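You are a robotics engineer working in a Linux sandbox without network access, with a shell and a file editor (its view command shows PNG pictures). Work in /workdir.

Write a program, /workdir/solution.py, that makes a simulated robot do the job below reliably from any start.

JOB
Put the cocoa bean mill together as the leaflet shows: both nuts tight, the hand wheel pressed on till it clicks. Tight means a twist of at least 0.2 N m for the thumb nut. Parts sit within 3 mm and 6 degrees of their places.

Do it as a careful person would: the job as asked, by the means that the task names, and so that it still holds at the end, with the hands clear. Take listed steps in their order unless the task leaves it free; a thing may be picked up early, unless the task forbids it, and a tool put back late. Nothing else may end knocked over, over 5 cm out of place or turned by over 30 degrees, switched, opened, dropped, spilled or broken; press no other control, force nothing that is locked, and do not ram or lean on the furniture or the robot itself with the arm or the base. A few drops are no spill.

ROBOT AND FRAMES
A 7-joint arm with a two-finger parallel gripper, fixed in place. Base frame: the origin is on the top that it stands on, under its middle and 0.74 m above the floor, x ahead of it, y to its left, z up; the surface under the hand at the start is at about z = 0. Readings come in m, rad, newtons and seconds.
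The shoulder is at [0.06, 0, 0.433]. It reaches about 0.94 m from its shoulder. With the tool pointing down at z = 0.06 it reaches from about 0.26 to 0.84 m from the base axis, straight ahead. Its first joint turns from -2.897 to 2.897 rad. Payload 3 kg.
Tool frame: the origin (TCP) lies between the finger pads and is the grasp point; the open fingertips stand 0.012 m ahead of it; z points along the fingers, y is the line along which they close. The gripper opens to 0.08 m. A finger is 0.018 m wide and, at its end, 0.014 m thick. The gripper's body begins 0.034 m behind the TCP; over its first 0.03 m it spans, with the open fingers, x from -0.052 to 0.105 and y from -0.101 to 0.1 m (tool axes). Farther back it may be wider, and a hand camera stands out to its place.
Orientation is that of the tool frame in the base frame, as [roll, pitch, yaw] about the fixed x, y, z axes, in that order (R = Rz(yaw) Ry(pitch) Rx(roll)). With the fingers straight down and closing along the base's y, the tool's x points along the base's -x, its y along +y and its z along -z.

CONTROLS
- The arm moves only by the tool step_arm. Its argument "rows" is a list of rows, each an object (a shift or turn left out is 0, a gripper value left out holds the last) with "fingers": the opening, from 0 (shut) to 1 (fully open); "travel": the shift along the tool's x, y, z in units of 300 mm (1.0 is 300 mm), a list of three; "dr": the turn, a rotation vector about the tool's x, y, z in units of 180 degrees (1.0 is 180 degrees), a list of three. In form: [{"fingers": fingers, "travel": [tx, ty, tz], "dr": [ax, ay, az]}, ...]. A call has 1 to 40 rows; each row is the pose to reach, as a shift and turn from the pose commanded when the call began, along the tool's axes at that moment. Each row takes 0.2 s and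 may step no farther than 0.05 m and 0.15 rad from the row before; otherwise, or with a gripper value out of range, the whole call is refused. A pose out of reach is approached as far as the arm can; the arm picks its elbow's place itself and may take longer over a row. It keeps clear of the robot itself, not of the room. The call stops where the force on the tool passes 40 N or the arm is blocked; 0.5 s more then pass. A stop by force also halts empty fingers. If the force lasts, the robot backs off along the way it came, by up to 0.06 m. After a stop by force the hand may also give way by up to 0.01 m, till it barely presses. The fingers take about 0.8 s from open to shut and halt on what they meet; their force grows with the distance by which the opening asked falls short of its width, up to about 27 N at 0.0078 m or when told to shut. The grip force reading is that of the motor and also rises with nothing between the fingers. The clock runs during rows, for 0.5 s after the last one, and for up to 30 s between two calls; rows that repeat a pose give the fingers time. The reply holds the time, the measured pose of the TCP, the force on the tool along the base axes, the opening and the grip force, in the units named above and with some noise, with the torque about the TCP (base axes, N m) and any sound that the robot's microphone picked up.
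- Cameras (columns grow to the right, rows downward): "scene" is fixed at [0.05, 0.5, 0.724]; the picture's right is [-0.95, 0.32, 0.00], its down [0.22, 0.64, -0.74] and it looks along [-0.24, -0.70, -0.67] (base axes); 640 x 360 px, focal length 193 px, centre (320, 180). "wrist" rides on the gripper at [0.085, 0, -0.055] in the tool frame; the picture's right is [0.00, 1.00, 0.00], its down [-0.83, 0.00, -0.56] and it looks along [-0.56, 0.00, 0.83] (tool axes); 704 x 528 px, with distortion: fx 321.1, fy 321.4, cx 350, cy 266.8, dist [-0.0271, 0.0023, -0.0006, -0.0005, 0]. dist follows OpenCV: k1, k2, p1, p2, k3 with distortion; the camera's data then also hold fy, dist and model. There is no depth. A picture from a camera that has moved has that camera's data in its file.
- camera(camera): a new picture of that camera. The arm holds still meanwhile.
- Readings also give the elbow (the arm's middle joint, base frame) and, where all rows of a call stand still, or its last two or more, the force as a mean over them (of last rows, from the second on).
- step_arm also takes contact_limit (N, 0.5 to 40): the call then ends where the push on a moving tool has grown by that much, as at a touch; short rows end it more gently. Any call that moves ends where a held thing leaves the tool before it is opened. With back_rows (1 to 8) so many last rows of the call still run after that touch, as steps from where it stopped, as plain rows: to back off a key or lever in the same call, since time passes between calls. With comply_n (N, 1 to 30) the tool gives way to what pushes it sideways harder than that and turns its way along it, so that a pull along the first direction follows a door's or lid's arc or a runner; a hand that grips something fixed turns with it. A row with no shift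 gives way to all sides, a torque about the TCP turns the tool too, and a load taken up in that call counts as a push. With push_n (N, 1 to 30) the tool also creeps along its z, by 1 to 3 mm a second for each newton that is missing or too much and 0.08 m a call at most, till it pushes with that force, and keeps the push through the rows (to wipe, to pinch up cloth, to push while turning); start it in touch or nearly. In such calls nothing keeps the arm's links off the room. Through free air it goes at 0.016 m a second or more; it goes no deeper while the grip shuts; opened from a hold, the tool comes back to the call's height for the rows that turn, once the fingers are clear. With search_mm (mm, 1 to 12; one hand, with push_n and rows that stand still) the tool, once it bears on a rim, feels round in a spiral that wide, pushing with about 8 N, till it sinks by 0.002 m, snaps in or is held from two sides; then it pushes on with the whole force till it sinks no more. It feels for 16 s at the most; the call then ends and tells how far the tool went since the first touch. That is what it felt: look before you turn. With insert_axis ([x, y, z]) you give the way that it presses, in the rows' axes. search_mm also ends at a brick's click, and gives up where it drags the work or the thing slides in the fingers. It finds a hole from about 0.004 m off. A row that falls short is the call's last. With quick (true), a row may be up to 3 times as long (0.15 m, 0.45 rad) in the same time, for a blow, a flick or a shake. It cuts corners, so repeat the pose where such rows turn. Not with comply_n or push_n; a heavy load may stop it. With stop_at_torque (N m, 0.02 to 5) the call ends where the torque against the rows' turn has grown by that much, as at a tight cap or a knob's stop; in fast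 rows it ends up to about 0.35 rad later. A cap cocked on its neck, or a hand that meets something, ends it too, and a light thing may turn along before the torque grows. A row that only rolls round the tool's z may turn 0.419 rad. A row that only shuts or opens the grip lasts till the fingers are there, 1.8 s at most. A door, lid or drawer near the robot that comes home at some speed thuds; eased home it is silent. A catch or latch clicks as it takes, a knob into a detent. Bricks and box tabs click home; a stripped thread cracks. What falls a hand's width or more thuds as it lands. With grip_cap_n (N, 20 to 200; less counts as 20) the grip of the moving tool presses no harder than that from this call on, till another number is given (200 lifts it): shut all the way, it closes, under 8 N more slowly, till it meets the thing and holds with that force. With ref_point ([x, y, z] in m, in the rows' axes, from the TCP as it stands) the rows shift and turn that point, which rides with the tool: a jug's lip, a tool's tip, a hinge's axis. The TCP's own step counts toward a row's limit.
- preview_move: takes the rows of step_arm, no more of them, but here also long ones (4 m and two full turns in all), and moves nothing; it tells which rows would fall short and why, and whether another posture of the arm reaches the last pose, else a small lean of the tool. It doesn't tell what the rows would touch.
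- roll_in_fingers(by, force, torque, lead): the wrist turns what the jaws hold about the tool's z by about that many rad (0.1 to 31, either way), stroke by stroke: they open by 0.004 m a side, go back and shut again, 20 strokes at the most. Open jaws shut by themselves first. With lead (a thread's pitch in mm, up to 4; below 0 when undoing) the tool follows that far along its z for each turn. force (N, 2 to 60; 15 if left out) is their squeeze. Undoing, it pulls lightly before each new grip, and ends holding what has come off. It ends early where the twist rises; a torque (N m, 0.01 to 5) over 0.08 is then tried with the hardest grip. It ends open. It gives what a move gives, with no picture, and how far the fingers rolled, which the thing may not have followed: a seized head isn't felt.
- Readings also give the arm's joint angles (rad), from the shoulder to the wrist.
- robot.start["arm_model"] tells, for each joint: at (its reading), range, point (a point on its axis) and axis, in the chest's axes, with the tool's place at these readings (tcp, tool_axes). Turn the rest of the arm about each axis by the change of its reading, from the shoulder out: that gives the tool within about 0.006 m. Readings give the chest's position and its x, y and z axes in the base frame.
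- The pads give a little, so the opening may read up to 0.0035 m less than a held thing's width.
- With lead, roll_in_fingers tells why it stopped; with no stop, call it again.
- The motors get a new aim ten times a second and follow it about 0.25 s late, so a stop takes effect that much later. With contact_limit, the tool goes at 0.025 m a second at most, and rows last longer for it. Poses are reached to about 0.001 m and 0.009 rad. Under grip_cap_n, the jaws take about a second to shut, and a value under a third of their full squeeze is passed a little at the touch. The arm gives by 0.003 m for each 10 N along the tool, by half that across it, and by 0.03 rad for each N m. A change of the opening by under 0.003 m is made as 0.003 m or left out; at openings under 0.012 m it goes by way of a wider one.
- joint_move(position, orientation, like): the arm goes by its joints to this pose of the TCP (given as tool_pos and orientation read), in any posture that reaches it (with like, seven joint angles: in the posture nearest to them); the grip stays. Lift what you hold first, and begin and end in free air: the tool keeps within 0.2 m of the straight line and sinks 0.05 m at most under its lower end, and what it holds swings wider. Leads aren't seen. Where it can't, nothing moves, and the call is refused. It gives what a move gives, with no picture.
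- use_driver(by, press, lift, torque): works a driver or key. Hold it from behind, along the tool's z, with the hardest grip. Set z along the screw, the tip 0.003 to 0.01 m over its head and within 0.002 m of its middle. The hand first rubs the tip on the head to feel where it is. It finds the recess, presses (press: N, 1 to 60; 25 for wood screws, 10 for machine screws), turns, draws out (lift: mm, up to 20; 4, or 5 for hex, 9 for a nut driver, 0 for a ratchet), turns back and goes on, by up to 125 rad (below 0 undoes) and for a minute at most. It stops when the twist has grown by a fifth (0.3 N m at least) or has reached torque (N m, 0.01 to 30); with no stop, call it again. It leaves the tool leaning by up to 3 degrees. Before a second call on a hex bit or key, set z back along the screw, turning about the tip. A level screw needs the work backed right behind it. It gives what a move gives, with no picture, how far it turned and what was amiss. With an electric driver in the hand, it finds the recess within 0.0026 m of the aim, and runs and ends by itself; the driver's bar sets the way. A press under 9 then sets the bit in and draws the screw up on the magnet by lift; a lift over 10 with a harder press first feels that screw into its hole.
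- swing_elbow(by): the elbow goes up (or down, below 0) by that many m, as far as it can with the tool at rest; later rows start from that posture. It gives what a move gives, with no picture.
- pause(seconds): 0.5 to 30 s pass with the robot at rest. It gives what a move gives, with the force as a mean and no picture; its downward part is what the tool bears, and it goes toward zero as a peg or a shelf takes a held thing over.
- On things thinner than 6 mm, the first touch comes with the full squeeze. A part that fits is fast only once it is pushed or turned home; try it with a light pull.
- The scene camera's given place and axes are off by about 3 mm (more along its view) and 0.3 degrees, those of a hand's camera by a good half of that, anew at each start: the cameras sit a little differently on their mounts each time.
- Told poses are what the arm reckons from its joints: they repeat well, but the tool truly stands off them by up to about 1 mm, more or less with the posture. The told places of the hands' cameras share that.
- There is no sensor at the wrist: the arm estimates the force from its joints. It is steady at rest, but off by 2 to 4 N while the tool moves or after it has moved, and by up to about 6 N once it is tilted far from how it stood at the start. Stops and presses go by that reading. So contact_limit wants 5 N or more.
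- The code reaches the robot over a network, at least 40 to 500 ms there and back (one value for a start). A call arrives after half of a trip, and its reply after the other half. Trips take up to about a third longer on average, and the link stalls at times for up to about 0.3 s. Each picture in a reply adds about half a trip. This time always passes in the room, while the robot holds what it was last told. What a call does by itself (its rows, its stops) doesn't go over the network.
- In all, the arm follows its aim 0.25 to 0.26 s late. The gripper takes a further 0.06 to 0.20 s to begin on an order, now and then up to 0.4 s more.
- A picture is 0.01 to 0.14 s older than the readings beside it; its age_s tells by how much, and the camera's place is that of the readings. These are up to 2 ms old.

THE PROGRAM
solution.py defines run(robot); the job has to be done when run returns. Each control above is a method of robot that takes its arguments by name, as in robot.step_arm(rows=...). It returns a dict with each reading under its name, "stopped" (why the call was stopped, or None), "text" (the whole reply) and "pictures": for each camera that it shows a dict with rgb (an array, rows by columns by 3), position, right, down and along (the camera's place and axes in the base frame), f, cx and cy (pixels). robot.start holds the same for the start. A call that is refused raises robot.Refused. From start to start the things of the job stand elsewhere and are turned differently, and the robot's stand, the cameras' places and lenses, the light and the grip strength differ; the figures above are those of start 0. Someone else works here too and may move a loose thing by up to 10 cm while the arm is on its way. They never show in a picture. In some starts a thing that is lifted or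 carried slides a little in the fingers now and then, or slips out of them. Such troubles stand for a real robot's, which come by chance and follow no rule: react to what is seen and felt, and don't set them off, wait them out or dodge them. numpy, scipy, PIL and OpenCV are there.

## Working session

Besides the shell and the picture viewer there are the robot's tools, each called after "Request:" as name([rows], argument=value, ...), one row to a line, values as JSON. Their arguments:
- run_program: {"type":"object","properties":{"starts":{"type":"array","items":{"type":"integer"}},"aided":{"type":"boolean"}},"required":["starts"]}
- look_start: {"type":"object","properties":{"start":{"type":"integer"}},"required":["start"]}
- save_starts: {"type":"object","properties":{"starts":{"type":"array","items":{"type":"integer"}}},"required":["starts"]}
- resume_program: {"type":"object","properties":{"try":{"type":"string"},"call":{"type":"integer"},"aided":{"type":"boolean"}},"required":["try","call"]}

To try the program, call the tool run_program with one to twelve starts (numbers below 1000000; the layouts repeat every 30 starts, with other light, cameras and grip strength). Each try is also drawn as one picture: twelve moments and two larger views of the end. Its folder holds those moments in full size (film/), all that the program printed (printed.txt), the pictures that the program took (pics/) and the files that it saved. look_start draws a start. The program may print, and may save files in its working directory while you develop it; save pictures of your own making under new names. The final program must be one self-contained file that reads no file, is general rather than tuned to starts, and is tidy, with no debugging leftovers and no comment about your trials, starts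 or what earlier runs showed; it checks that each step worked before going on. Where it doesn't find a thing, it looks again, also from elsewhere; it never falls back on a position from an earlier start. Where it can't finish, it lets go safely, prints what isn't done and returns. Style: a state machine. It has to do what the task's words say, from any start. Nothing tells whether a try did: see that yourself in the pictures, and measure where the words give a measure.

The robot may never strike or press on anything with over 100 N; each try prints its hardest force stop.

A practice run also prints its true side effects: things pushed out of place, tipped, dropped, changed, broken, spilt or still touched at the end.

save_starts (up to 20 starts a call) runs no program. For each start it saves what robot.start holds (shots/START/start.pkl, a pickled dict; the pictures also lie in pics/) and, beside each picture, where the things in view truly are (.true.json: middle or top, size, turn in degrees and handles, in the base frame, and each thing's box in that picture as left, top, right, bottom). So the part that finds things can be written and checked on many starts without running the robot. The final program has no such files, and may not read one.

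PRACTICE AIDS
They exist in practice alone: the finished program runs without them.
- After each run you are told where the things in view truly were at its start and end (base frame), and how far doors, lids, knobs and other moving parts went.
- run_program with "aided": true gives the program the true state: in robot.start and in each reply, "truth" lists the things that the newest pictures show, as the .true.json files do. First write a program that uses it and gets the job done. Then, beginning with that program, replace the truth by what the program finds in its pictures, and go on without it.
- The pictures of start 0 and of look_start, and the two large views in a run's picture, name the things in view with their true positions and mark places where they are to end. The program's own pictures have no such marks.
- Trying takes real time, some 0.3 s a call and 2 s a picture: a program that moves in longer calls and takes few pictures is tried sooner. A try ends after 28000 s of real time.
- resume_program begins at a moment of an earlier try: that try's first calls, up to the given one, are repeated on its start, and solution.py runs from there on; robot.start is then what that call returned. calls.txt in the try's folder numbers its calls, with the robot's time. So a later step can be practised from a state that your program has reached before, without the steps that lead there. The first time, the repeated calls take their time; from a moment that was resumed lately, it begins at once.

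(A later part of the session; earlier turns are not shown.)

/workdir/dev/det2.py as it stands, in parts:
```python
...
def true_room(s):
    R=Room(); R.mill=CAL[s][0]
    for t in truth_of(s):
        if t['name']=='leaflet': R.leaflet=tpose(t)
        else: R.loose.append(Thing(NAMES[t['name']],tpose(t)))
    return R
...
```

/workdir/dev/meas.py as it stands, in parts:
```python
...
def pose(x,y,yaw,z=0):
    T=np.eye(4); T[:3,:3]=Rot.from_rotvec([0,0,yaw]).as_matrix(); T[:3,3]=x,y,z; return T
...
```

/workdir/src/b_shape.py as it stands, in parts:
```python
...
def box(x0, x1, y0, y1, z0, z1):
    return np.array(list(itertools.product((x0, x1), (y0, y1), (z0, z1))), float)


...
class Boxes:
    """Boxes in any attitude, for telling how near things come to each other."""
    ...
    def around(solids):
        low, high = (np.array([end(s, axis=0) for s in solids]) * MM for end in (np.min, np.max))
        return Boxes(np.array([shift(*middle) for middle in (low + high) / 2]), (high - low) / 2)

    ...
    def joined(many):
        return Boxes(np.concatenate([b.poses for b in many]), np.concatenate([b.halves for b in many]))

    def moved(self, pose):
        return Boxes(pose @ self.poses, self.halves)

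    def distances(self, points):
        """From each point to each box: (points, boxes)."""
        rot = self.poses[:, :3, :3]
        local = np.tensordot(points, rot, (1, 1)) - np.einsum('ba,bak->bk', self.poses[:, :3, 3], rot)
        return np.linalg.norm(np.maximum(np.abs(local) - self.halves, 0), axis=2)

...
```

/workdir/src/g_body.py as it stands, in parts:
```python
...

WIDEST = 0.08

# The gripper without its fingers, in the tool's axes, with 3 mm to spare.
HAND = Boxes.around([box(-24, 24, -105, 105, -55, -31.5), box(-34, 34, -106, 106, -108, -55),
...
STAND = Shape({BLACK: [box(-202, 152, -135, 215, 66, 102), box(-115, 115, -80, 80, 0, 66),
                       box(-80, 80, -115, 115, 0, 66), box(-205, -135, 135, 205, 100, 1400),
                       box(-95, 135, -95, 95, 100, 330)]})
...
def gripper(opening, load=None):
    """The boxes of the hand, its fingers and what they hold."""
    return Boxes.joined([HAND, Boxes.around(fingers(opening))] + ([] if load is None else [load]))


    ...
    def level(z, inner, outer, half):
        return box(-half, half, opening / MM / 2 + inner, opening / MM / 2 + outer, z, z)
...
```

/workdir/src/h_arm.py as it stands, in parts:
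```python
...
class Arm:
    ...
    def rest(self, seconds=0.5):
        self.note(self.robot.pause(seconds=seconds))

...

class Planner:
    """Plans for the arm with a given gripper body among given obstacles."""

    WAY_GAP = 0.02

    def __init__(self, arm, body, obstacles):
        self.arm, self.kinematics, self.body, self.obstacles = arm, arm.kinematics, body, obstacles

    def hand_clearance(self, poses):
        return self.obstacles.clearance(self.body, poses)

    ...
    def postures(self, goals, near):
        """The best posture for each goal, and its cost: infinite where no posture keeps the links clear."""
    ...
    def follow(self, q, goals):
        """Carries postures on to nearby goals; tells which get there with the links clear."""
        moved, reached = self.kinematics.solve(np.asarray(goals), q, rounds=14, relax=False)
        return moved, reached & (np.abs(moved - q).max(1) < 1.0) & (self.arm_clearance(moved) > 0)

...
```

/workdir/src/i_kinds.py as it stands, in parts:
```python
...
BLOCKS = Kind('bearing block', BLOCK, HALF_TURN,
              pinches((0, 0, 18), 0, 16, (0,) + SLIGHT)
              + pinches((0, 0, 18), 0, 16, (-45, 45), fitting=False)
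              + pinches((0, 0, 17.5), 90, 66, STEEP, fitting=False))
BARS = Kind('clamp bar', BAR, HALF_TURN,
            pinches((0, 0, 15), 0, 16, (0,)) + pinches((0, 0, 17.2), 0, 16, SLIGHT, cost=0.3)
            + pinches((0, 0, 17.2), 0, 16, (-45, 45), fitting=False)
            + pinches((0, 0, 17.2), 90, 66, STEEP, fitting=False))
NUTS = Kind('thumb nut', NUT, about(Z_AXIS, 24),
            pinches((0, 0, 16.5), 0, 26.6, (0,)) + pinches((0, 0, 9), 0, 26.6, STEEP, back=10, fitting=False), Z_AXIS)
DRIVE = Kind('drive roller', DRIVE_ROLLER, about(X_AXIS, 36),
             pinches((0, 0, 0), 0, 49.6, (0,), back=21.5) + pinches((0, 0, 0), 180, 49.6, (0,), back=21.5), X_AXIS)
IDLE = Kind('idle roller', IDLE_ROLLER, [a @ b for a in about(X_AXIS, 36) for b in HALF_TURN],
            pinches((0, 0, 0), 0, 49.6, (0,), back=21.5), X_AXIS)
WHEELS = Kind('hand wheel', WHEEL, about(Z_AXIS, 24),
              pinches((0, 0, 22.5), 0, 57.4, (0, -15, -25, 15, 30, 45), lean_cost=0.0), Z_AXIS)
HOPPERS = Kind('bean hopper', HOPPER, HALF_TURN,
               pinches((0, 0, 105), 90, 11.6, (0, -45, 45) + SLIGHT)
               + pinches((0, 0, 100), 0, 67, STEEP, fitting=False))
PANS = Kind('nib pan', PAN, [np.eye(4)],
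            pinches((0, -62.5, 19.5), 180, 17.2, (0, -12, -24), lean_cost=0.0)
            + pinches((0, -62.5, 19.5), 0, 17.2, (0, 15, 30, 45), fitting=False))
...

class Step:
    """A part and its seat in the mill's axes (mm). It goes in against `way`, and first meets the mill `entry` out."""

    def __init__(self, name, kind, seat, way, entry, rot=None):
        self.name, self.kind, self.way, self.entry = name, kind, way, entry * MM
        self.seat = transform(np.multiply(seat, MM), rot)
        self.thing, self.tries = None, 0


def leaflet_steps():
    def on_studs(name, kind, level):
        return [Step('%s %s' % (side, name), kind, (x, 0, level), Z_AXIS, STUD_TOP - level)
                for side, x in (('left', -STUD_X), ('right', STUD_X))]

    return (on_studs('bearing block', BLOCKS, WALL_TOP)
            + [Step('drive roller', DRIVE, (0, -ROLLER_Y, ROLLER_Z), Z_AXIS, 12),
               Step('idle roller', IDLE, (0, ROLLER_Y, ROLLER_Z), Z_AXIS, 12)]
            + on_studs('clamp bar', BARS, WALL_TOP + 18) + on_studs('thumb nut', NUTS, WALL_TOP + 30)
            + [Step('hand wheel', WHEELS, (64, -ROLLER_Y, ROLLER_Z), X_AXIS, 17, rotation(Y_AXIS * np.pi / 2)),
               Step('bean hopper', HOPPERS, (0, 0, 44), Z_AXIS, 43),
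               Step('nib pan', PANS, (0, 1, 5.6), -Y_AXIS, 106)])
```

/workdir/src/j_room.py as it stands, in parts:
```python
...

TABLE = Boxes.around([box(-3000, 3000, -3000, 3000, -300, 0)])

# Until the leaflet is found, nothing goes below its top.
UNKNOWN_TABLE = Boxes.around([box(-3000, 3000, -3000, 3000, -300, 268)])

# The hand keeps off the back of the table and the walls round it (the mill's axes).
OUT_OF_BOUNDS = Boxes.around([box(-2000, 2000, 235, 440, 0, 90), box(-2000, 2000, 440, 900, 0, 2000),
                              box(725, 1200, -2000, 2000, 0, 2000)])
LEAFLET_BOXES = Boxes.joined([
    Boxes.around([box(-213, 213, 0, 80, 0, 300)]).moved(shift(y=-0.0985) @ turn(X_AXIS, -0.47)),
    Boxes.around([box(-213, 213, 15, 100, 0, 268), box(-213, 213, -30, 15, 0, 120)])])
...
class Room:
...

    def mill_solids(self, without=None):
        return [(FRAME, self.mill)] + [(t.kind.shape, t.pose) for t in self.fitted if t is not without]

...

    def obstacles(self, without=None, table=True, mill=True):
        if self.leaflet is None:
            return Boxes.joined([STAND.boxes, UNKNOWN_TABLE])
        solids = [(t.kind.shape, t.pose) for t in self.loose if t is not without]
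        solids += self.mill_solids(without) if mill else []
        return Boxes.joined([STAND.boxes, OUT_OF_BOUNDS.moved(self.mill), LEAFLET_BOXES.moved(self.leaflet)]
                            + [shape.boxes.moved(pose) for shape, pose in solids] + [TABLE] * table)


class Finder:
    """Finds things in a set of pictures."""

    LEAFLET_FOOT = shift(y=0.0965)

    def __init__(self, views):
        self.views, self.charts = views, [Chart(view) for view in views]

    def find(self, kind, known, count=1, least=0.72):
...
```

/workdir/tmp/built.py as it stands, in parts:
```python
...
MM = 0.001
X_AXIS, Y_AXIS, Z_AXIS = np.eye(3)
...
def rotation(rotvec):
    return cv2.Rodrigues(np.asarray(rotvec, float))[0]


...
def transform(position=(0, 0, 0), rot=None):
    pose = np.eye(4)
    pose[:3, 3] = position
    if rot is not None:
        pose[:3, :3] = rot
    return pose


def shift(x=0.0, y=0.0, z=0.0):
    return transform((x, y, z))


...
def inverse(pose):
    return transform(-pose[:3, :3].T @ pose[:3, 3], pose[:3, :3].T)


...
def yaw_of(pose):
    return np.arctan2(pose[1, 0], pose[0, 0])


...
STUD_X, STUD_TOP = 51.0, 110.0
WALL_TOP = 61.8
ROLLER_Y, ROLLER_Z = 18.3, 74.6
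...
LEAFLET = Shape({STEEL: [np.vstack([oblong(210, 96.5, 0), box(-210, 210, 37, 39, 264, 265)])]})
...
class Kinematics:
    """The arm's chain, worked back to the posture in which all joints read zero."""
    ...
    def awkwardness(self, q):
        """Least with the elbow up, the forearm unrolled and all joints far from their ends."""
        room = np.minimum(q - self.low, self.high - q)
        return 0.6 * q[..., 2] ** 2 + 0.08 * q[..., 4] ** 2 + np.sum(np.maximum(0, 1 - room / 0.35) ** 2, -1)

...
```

```bash
cd /workdir && python3 - <<'EOF'
p='src/b_shape.py'; s=open(p).read()
s=s.replace('''    def distances(self, points):''','''    def lowest(self, poses):
        """The height of the lowest corner at each of the poses."""
        placed = np.asarray(poses)[:, None] @ self.poses
        return np.min(placed[..., 2, 3] - np.sum(np.abs(placed[..., 2, :3]) * self.halves, 2), 1)

    def distances(self, points):''')
open(p,'w').write(s)

p='src/h_arm.py'; s=open(p).read()
s=s.replace('''class Planner:
''','''# Nothing that stands on the table, the leaflet aside, is as high as this.
SAFE_LEVEL = 0.125


class Reach:
    """The tool's way to a working pose: straight down from `above` to `ready`, and straight on to `work`."""

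    def __init__(self, work, ready, above, q, cost):
        self.work, self.ready, self.above, self.q, self.cost = work, ready, above, q, cost


class Planner:
''')
s+='''
    def reach(self, works, costs, lead, load=None, least=MM):
        """The best Reach to any of the working poses, with `ready` at the shift `lead` from it, or None."""
        ready = shift(*lead) @ works
        above = ready.copy()
        lowest = self.body.lowest(ready) if load is None else np.minimum(self.body.lowest(ready), load.lowest(ready))
        above[:, 2, 3] += np.maximum(0, SAFE_LEVEL - lowest)
        path = np.concatenate([np.linspace(works, ready, 4, axis=1), np.linspace(ready, above, 6, axis=1)[:, 1:]], 1)
        room = self.hand_clearance(path.reshape(-1, 4, 4)).reshape(len(works), -1).min(1)
        kept = np.flatnonzero(room > least)
        if not len(kept):
            return None
        q, cost = self.postures(works[kept], self.arm.q)
        for poses in (ready, above):
            q, good = self.follow(q, poses[kept])
            cost = np.where(good, cost + 0.3 * self.kinematics.awkwardness(q), np.inf)
        cost += costs[kept] + 150 * np.maximum(0, 0.008 - room[kept])
        i, j = cost.argmin(), kept[cost.argmin()]
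        return Reach(works[j], ready[j], above[j], q[i], cost[i]) if np.isfinite(cost[i]) else None
'''
open(p,'w').write(s)

p='src/i_kinds.py'; s=open(p).read()
a=s.index("class Step:")
s=s[:a]+'''class Step:
    """A part and its seat in the mill's axes (mm).

    The part goes in against `way`. It first meets the mill `entry` out from its seat, and the fingers bring it
    up to `short` from there; `securing` names the state that does the rest.
    """

    def __init__(self, name, kind, seat, way, entry, short=0, securing='release', rot=None):
        self.name, self.kind, self.way, self.securing = name, kind, way, securing
        self.seat, self.entry, self.short = transform(np.multiply(seat, MM), rot), entry * MM, short * MM
        self.tries = 0


def leaflet_steps():
    def on_studs(name, kind, level, **options):
        return [Step('%s %s' % (side, name), kind, (x, 0, level), Z_AXIS, STUD_TOP - level, **options)
                for side, x in (('left', -STUD_X), ('right', STUD_X))]

    return (on_studs('bearing block', BLOCKS, WALL_TOP)
            + [Step('drive roller', DRIVE, (0, -ROLLER_Y, ROLLER_Z), Z_AXIS, 12),
               Step('idle roller', IDLE, (0, ROLLER_Y, ROLLER_Z), Z_AXIS, 12)]
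            + on_studs('clamp bar', BARS, WALL_TOP + 18)
            + on_studs('thumb nut', NUTS, WALL_TOP + 30, securing='tighten')
            + [Step('hand wheel', WHEELS, (64, -ROLLER_Y, ROLLER_Z), X_AXIS, 17, securing='press',
                    rot=rotation(Y_AXIS * np.pi / 2)),
               Step('bean hopper', HOPPERS, (0, 0, 44), Z_AXIS, 43),
               Step('nib pan', PANS, (0, 1, 5.6), -Y_AXIS, 106, short=41, securing='push_home')])


'''
open(p,'w').write(s)

p='src/j_room.py'; s=open(p).read()
s=s.replace('''TABLE = Boxes.around([box(-3000, 3000, -3000, 3000, -300, 0)])

# Until the leaflet is found, nothing goes below its top.
UNKNOWN_TABLE = Boxes.around([box(-3000, 3000, -3000, 3000, -300, 268)])
''','''def slab(top):
    return Boxes.around([box(-3000, 3000, -3000, 3000, -300, top / MM)])

''')
a=s.index("    def obstacles("); b=s.index("class Finder")
s=s[:a]+'''    def obstacles(self, without=None, level=0.0):
        """What the arm has to keep clear of, with all below a level. An unseen leaflet could be anywhere."""
        if self.leaflet is None:
            return Boxes.joined([STAND.boxes, slab(LEAFLET.high[2])])
        solids = self.mill_solids(without) + [(t.kind.shape, t.pose) for t in self.loose if t is not without]
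        return Boxes.joined([STAND.boxes, OUT_OF_BOUNDS.moved(self.mill), LEAFLET_BOXES.moved(self.leaflet), slab(level)]
                            + [shape.boxes.moved(pose) for shape, pose in solids])


'''+s[b:]
open(p,'w').write(s)
EOF
cat > src/k_plan.py <<'EOF'
# --------------------------------------------------------------------------
# Choosing how to take a part and where to bring it
# --------------------------------------------------------------------------

def leaning(poses):
    """How far tools lean from pointing straight down, in rad."""
    return np.arccos(np.clip(-poses[..., 2, 2], -1, 1))


class Chooser:
    """Weighs the grasps of a part by how well the arm gets to them, on the table and at the mill."""

    HOVER = 0.03

    def __init__(self, arm, room):
        self.arm, self.room = arm, room

    def on_table(self, thing, grasp, poses=None):
        """The best Reach for a grasp of a thing where it lies, or at any of the given poses."""
        poses = thing.pose[None] if poses is None else poses
        works = (poses[:, None] @ thing.kind.twins @ grasp.pose).reshape(-1, 4, 4)
        works = works[leaning(works) < 1.1]
        if not len(works):
            return None
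        planner = Planner(self.arm, gripper(grasp.opening), self.room.obstacles(without=thing))
        load = thing.kind.shape.boxes.moved(inverse(grasp.pose))
        return planner.reach(works, 1.2 * leaning(works), self.HOVER * Z_AXIS, load, 2 * MM)

    def at_mill(self, step, thing, grasp, held=None):
        """The best Reach for fitting a part that sits at `held` in the tool's axes."""
        held = inverse(grasp.pose) if held is None else held
        way = self.room.mill[:3, :3] @ step.way
        works = shift(*(step.short * way)) @ self.room.mill @ step.seat @ step.kind.twins @ inverse(held)
        works = works[leaning(works) < 1.65]
        planner = Planner(self.arm, gripper(grasp.width + 2 * RELEASE_SLACK), self.room.obstacles(without=thing))
        lead = (step.entry - step.short + 0.012) * way
        return planner.reach(works, 0.6 * leaning(works), lead, step.kind.shape.boxes.moved(held), 0.3 * MM)

    def grasp(self, step):
        """The best (thing, grasp, reach) for taking a step's part straight to its seat, or None."""
        best, best_cost = None, np.inf
        for grasp in sorted((g for g in step.kind.grasps if g.fitting), key=lambda g: g.cost):
            for thing in self.room.of_kind(step.kind):
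                reach = self.on_table(thing, grasp) if grasp.cost + 0.5 < best_cost else None
                if reach is not None and grasp.cost + reach.cost < best_cost:
                    fitting = self.at_mill(step, thing, grasp)
                    if fitting is not None and grasp.cost + reach.cost + fitting.cost < best_cost:
                        best, best_cost = (thing, grasp, reach), grasp.cost + reach.cost + fitting.cost
        return best


EOF
python3 - <<'EOF'
p='/workdir/src/j_room.py'; s=open(p).read()
s=s.replace('''    def mill_solids(self''','''    def of_kind(self, kind):
        return [thing for thing in self.loose if thing.kind is kind]

    def mill_solids(self''')
open(p,'w').write(s)
p='/workdir/src/g_body.py'; s=open(p).read()
s=s.replace("WIDEST = 0.08\n","WIDEST = 0.08\nRELEASE_SLACK = 0.0025\n")
open(p,'w').write(s)
p='/workdir/src/h_arm.py'; s=open(p).read()
open(p,'w').write(s+'\n\n')
p='/workdir/src/g_body.py'; s=open(p).read()
open(p,'w').write(s.rstrip()+'\n\n\n')
EOF
cat > dev/plan1.py <<'EOF'
from det2 import *
class FakeArm:
    def __init__(s,start):
        s.kinematics=Kinematics(start); s.q=np.array(start['joint angles'])
ST=pickle.load(open(glob.glob('/workdir/shots/*/start.pkl')[0],'rb'))
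def desc(r): 
    return 'lean %.0f c%.1f'%(np.degrees(leaning(r.work)),r.cost)
if __name__=='__main__':
  for s in map(int,sys.argv[1:]):
    R=true_room(s); arm=FakeArm(ST); C=Chooser(arm,R); out=[]; t0=time.time()
    for st in leaflet_steps():
        b=C.grasp(st)
        if b is None:
            th=R.of_kind(st.kind)[0]; out.append('%s NONE(pick %d seat %d)'%(st.name,any(C.on_table(th,g) is not None for g in st.kind.grasps if g.fitting),any(C.at_mill(st,th,g) is not None for g in st.kind.grasps if g.fitting)))
        else:
            th,g,r=b; f=C.at_mill(st,th,g); arm.q=f.q
            if leaning(r.work)>0.05 or r.cost+f.cost>4: out.append('%s[%s|%s]'%(st.name.split()[-1],desc(r),desc(f)))
        R.loose.remove(th); th.pose=R.mill@st.seat; R.fitted.append(th)
    print(s,'%.0fs'%(time.time()-t0),' '.join(out),flush=True)
EOF
export OMP_NUM_THREADS=1 OPENBLAS_NUM_THREADS=1; (python3 dev/plan1.py $(seq 0 14) > tmp/d1.txt 2>&1 &  python3 dev/plan1.py $(seq 15 29) > tmp/d2.txt 2>&1; wait); cat tmp/d1.txt tmp/d2.txt
```

```text
0 4s right bearing block NONE(pick 0 seat 1) roller[lean 30 c1.9|lean 0 c0.6] roller[lean 20 c1.6|lean 0 c0.6] bar[lean 10 c1.1|lean 10 c1.2] right clamp bar NONE(pick 0 seat 1) wheel[lean 25 c0.8|lean 65 c0.9] hopper[lean 10 c0.3|lean 10 c0.4] nib pan NONE(pick 0 seat 1)
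1 4s right bearing block NONE(pick 0 seat 1) roller[lean 20 c1.8|lean 0 c0.6] roller[lean 40 c1.8|lean 0 c0.6] wheel[lean 45 c1.1|lean 47 c0.9] hopper[lean 30 c0.8|lean 30 c0.6] nib pan NONE(pick 0 seat 1)
2 4s block[lean 20 c1.3|lean 20 c1.4] block[lean 20 c1.7|lean 20 c1.2] roller[lean 10 c2.0|lean 0 c0.9] idle roller NONE(pick 0 seat 1) right clamp bar NONE(pick 0 seat 1) wheel[lean 25 c0.6|lean 65 c1.1] hopper[lean 10 c0.3|lean 10 c0.6] nib pan NONE(pick 0 seat 1)
3 4s right bearing block NONE(pick 0 seat 1) bar[lean 10 c0.9|lean 10 c1.2] wheel[lean 45 c1.1|lean 47 c0.9] hopper[lean 45 c1.4|lean 45 c0.5] nib pan NONE(pick 0 seat 1)
4 3s left bearing block NONE(pick 0 seat 1) right bearing block NONE(pick 0 seat 1) right thumb nut NONE(pick 0 seat 1) wheel[lean 45 c1.7|lean 52 c1.3] hopper[lean 30 c1.9|lean 30 c0.6] pan[lean 24 c3.6|lean 24 c1.3]
5 4s roller[lean 20 c1.6|lean 0 c0.6] right clamp bar NONE(pick 0 seat 1) left thumb nut NONE(pick 0 seat 1) right thumb nut NONE(pick 0 seat 1) hand wheel NONE(pick 1 seat 0) nib pan NONE(pick 1 seat 0)
6 4s roller[lean 20 c1.4|lean 0 c0.6] right clamp bar NONE(pick 0 seat 1) right thumb nut NONE(pick 0 seat 1) wheel[lean 45 c1.2|lean 47 c0.9] pan[lean 12 c0.6|lean 12 c0.3]
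7 3s roller[lean 20 c1.4|lean 0 c0.6] right clamp bar NONE(pick 0 seat 1) right thumb nut NONE(pick 0 seat 1) hand wheel NONE(pick 1 seat 0) nib pan NONE(pick 0 seat 1)
8 5s block[lean 10 c1.9|lean 10 c1.2] roller[lean 10 c1.2|lean 0 c0.6] bar[lean 10 c1.0|lean 10 c1.1] wheel[lean 25 c1.1|lean 65 c0.8] bean hopper NONE(pick 0 seat 1) nib pan NONE(pick 0 seat 1)
9 4s block[lean 30 c1.5|lean 30 c1.1] right bearing block NONE(pick 0 seat 1) right clamp bar NONE(pick 0 seat 1) wheel[lean 25 c0.6|lean 66 c2.2] hopper[lean 10 c1.0|lean 10 c0.3] nib pan NONE(pick 0 seat 1)
10 4s right bearing block NONE(pick 0 seat 1) right clamp bar NONE(pick 0 seat 1) right thumb nut NONE(pick 0 seat 1) hand wheel NONE(pick 1 seat 0) hopper[lean 20 c0.7|lean 20 c0.6] nib pan NONE(pick 1 seat 0)
11 4s roller[lean 10 c1.9|lean 0 c0.9] roller[lean 50 c2.4|lean 0 c0.6] left clamp bar NONE(pick 0 seat 1) right clamp bar NONE(pick 0 seat 1) hand wheel NONE(pick 0 seat 1) bean hopper NONE(pick 0 seat 1) pan[lean 12 c0.7|lean 12 c0.3]
12 4s roller[lean 20 c1.9|lean 0 c0.6] roller[lean 50 c1.9|lean 0 c0.6] right clamp bar NONE(pick 0 seat 1) wheel[lean 45 c1.2|lean 47 c0.9] hopper[lean 45 c1.3|lean 45 c0.8] pan[lean 12 c0.7|lean 12 c0.4]
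13 4s block[lean 20 c2.9|lean 20 c1.2] right thumb nut NONE(pick 0 seat 1) wheel[lean 45 c1.3|lean 52 c1.3] nib pan NONE(pick 1 seat 1)
14 5s right bearing block NONE(pick 0 seat 1) roller[lean 10 c1.5|lean 0 c0.6] right thumb nut NONE(pick 0 seat 1) wheel[lean 15 c0.5|lean 76 c1.5] hopper[lean 10 c2.0|lean 10 c0.3] nib pan NONE(pick 0 seat 1)
15 3s block[lean 10 c1.1|lean 10 c1.2] right bearing block NONE(pick 0 seat 1) bar[lean 10 c1.0|lean 10 c1.2] right clamp bar NONE(pick 0 seat 1) right thumb nut NONE(pick 0 seat 1) wheel[lean 25 c0.8|lean 66 c1.6] hopper[lean 10 c1.2|lean 10 c0.3] nib pan NONE(pick 1 seat 0)
16 4s right bearing block NONE(pick 0 seat 1) bar[lean 20 c2.2|lean 20 c1.3] right thumb nut NONE(pick 0 seat 1) hand wheel NONE(pick 0 seat 1) pan[lean 12 c0.7|lean 12 c0.4]
17 4s block[lean 10 c1.8|lean 10 c1.2] roller[lean 20 c1.4|lean 0 c0.6] bar[lean 30 c1.6|lean 30 c1.4] right thumb nut NONE(pick 0 seat 1) wheel[lean 45 c1.6|lean 45 c0.9] bean hopper NONE(pick 0 seat 1) nib pan NONE(pick 1 seat 1)
18 5s block[lean 20 c1.7|lean 20 c1.2] roller[lean 40 c1.8|lean 0 c0.6] bar[lean 10 c1.5|lean 10 c1.2] right thumb nut NONE(pick 0 seat 1) hand wheel NONE(pick 1 seat 0) hopper[lean 20 c0.8|lean 20 c0.3] nib pan NONE(pick 0 seat 1)
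19 3s left bearing block NONE(pick 0 seat 1) right bearing block NONE(pick 0 seat 1) roller[lean 10 c1.3|lean 0 c0.8] bar[lean 10 c1.1|lean 10 c1.2] right clamp bar NONE(pick 0 seat 1) right thumb nut NONE(pick 0 seat 1) hand wheel NONE(pick 1 seat 0) hopper[lean 30 c1.1|lean 30 c0.3] pan[lean 12 c0.7|lean 12 c0.4]
20 4s block[lean 20 c1.1|lean 20 c1.2] roller[lean 10 c0.9|lean 0 c0.6] right clamp bar NONE(pick 0 seat 1) wheel[lean 15 c0.7|lean 76 c1.8] hopper[lean 10 c1.0|lean 10 c0.3] nib pan NONE(pick 0 seat 1)
21 4s left bearing block NONE(pick 0 seat 1) right bearing block NONE(pick 0 seat 1) bar[lean 10 c1.6|lean 10 c1.2] bar[lean 10 c1.7|lean 10 c1.2] wheel[lean 45 c1.4|lean 45 c0.6] pan[lean 12 c0.7|lean 12 c0.3]
22 5s right bearing block NONE(pick 0 seat 1) roller[lean 10 c2.0|lean 0 c0.9] roller[lean 20 c2.1|lean 0 c0.8] wheel[lean 45 c1.1|lean 47 c0.9] bean hopper NONE(pick 0 seat 1) nib pan NONE(pick 0 seat 1)
23 4s block[lean 20 c1.4|lean 20 c1.4] right bearing block NONE(pick 0 seat 1) wheel[lean 45 c1.0|lean 52 c1.1] bean hopper NONE(pick 0 seat 1) pan[lean 12 c1.2|lean 12 c0.7]
24 4s right bearing block NONE(pick 0 seat 1) roller[lean 40 c2.1|lean 0 c1.0] roller[lean 20 c1.9|lean 0 c0.8] wheel[lean 45 c1.2|lean 47 c0.9] hopper[lean 10 c0.4|lean 10 c0.2] nib pan NONE(pick 0 seat 1)
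25 3s block[lean 20 c1.7|lean 20 c1.3] right bearing block NONE(pick 0 seat 1) roller[lean 30 c1.4|lean 0 c0.7] right clamp bar NONE(pick 0 seat 1) right thumb nut NONE(pick 0 seat 1) wheel[lean 15 c0.4|lean 76 c1.1] pan[lean 12 c0.7|lean 12 c0.5]
26 4s right bearing block NONE(pick 0 seat 1) roller[lean 30 c1.7|lean 0 c0.6] roller[lean 10 c1.3|lean 0 c0.6] right clamp bar NONE(pick 0 seat 1) hand wheel NONE(pick 1 seat 1) hopper[lean 10 c0.4|lean 10 c0.1] nib pan NONE(pick 0 seat 1)
27 4s right bearing block NONE(pick 0 seat 1) wheel[lean 25 c1.0|lean 66 c1.5] nib pan NONE(pick 0 seat 1)
28 4s block[lean 20 c1.6|lean 20 c1.3] right bearing block NONE(pick 0 seat 1) roller[lean 20 c1.9|lean 0 c0.6] roller[lean 10 c1.2|lean 0 c0.6] right clamp bar NONE(pick 0 seat 1) right thumb nut NONE(pick 0 seat 1) wheel[lean 45 c1.6|lean 47 c0.7] bean hopper NONE(pick 0 seat 1) nib pan NONE(pick 0 seat 1)
29 5s block[lean 30 c1.7|lean 30 c1.1] roller[lean 30 c1.9|lean 0 c0.7] roller[lean 20 c1.7|lean 0 c0.6] hand wheel NONE(pick 1 seat 0) bean hopper NONE(pick 0 seat 1) pan[lean 12 c0.6|lean 12 c0.2]
```

```bash
cd /workdir && export OMP_NUM_THREADS=1 OPENBLAS_NUM_THREADS=1; cat > dev/plan2.py <<'EOF'
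from plan1 import *
s=int(sys.argv[1]); kind=globals()[sys.argv[2]]
R=true_room(s); arm=FakeArm(ST); C=Chooser(arm,R)
print(arm.kinematics.low,arm.kinematics.high)
for th in R.of_kind(kind):
    print(th.pose[:3,3],np.degrees(yaw_of(th.pose)))
    for g in [g for g in kind.grasps if g.fitting][:8:2]:
        works=(th.pose@kind.twins@g.pose); works=works[leaning(works)<1.1][:4]
        P=Planner(arm,gripper(g.opening),R.obstacles(without=th))
        q,ok=arm.kinematics.postures(works)
        print(' lean',np.degrees(leaning(works)),'clear',P.hand_clearance(works)*1000,'ik',ok.sum(1),'cost',P.postures(works,arm.q)[1])
        q=P.postures(works,arm.q)[0]
        for h in (0.03,0.12):
            q,good=P.follow(q,shift(z=h)@works); print('    ',h,good,P.hand_clearance(shift(z=h)@works)*1000)
EOF
python3 dev/plan2.py 0 BLOCKS; python3 dev/plan2.py 0 PANS
```

```text
[-2.8123 -1.6779 -2.8123  0.53   -2.8123 -0.526  -3.5977] [2.8123 1.6779 2.8123 2.98   2.8123 3.0741 2.0269]
[ 0.352 -0.122  0.   ] -173.0
 lean [0. 0.] clear [-12.8 -12.8] ik [6 6] cost [0.5237 0.3436]
     0.03 [ True  True] [-6.3 -6.3]
     0.12 [ True  True] [40. 40.]
 lean [10. 10.] clear [-14.532  -16.9461] ik [6 6] cost [0.2801 0.7366]
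     0.03 [ True  True] [-5.9395 -8.4171]
     0.12 [ True  True] [40. 40.]
 lean [10. 10.] clear [-16.9461 -14.532 ] ik [6 6] cost [0.5991 0.1535]
     0.03 [ True  True] [-8.4171 -5.9395]
     0.12 [ True  True] [40. 40.]
 lean [20. 20.] clear [-12.3296 -21.2729] ik [6 6] cost [0.3932 0.8816]
     0.03 [ True  True] [-4.4414 -9.3213]
     0.12 [ True  True] [40. 40.]
[ 0.271 -0.062  0.   ] 96.00000000000001
 lean [0. 0.] clear [6. 6.] ik [2 2] cost [0.8238 0.7305]
     0.03 [ True  True] [ 7.6166 34.5001]
     0.12 [False  True] [24.6166 40.    ]
 lean [10. 10.] clear [-5.0553  4.6195] ik [3 6] cost [1.499  0.4994]
     0.03 [ True  True] [-3.4874 31.2734]
     0.12 [ True False] [11.9447 40.    ]
 lean [10. 10.] clear [4.6195 4.6195] ik [6 2] cost [0.5097 1.2492]
     0.03 [ True  True] [16.5318 34.6195]
     0.12 [False  True] [33.5318 40.    ]
 lean [20. 20.] clear [2.3452 3.6455] ik [4 6] cost [   inf 0.5327]
     0.03 [False  True] [-14.0181  27.8424]
     0.12 [ True False] [ 2.9819 40.    ]
[-2.8123 -1.6779 -2.8123  0.53   -2.8123 -0.526  -3.5977] [2.8123 1.6779 2.8123 2.98   2.8123 3.0741 2.0269]
[ 0.7537 -0.23    0.    ] 35.0
 lean [0.] clear [7.5] ik [0] cost [inf]
     0.03 [ True] [32.7133]
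     0.12 [ True] [40.]
 lean [12.] clear [5.891] ik [0] cost [inf]
     0.03 [False] [27.5464]
     0.12 [False] [40.]
 lean [24.] clear [4.8768] ik [0] cost [inf]
     0.03 [False] [17.8771]
     0.12 [False] [40.]
```

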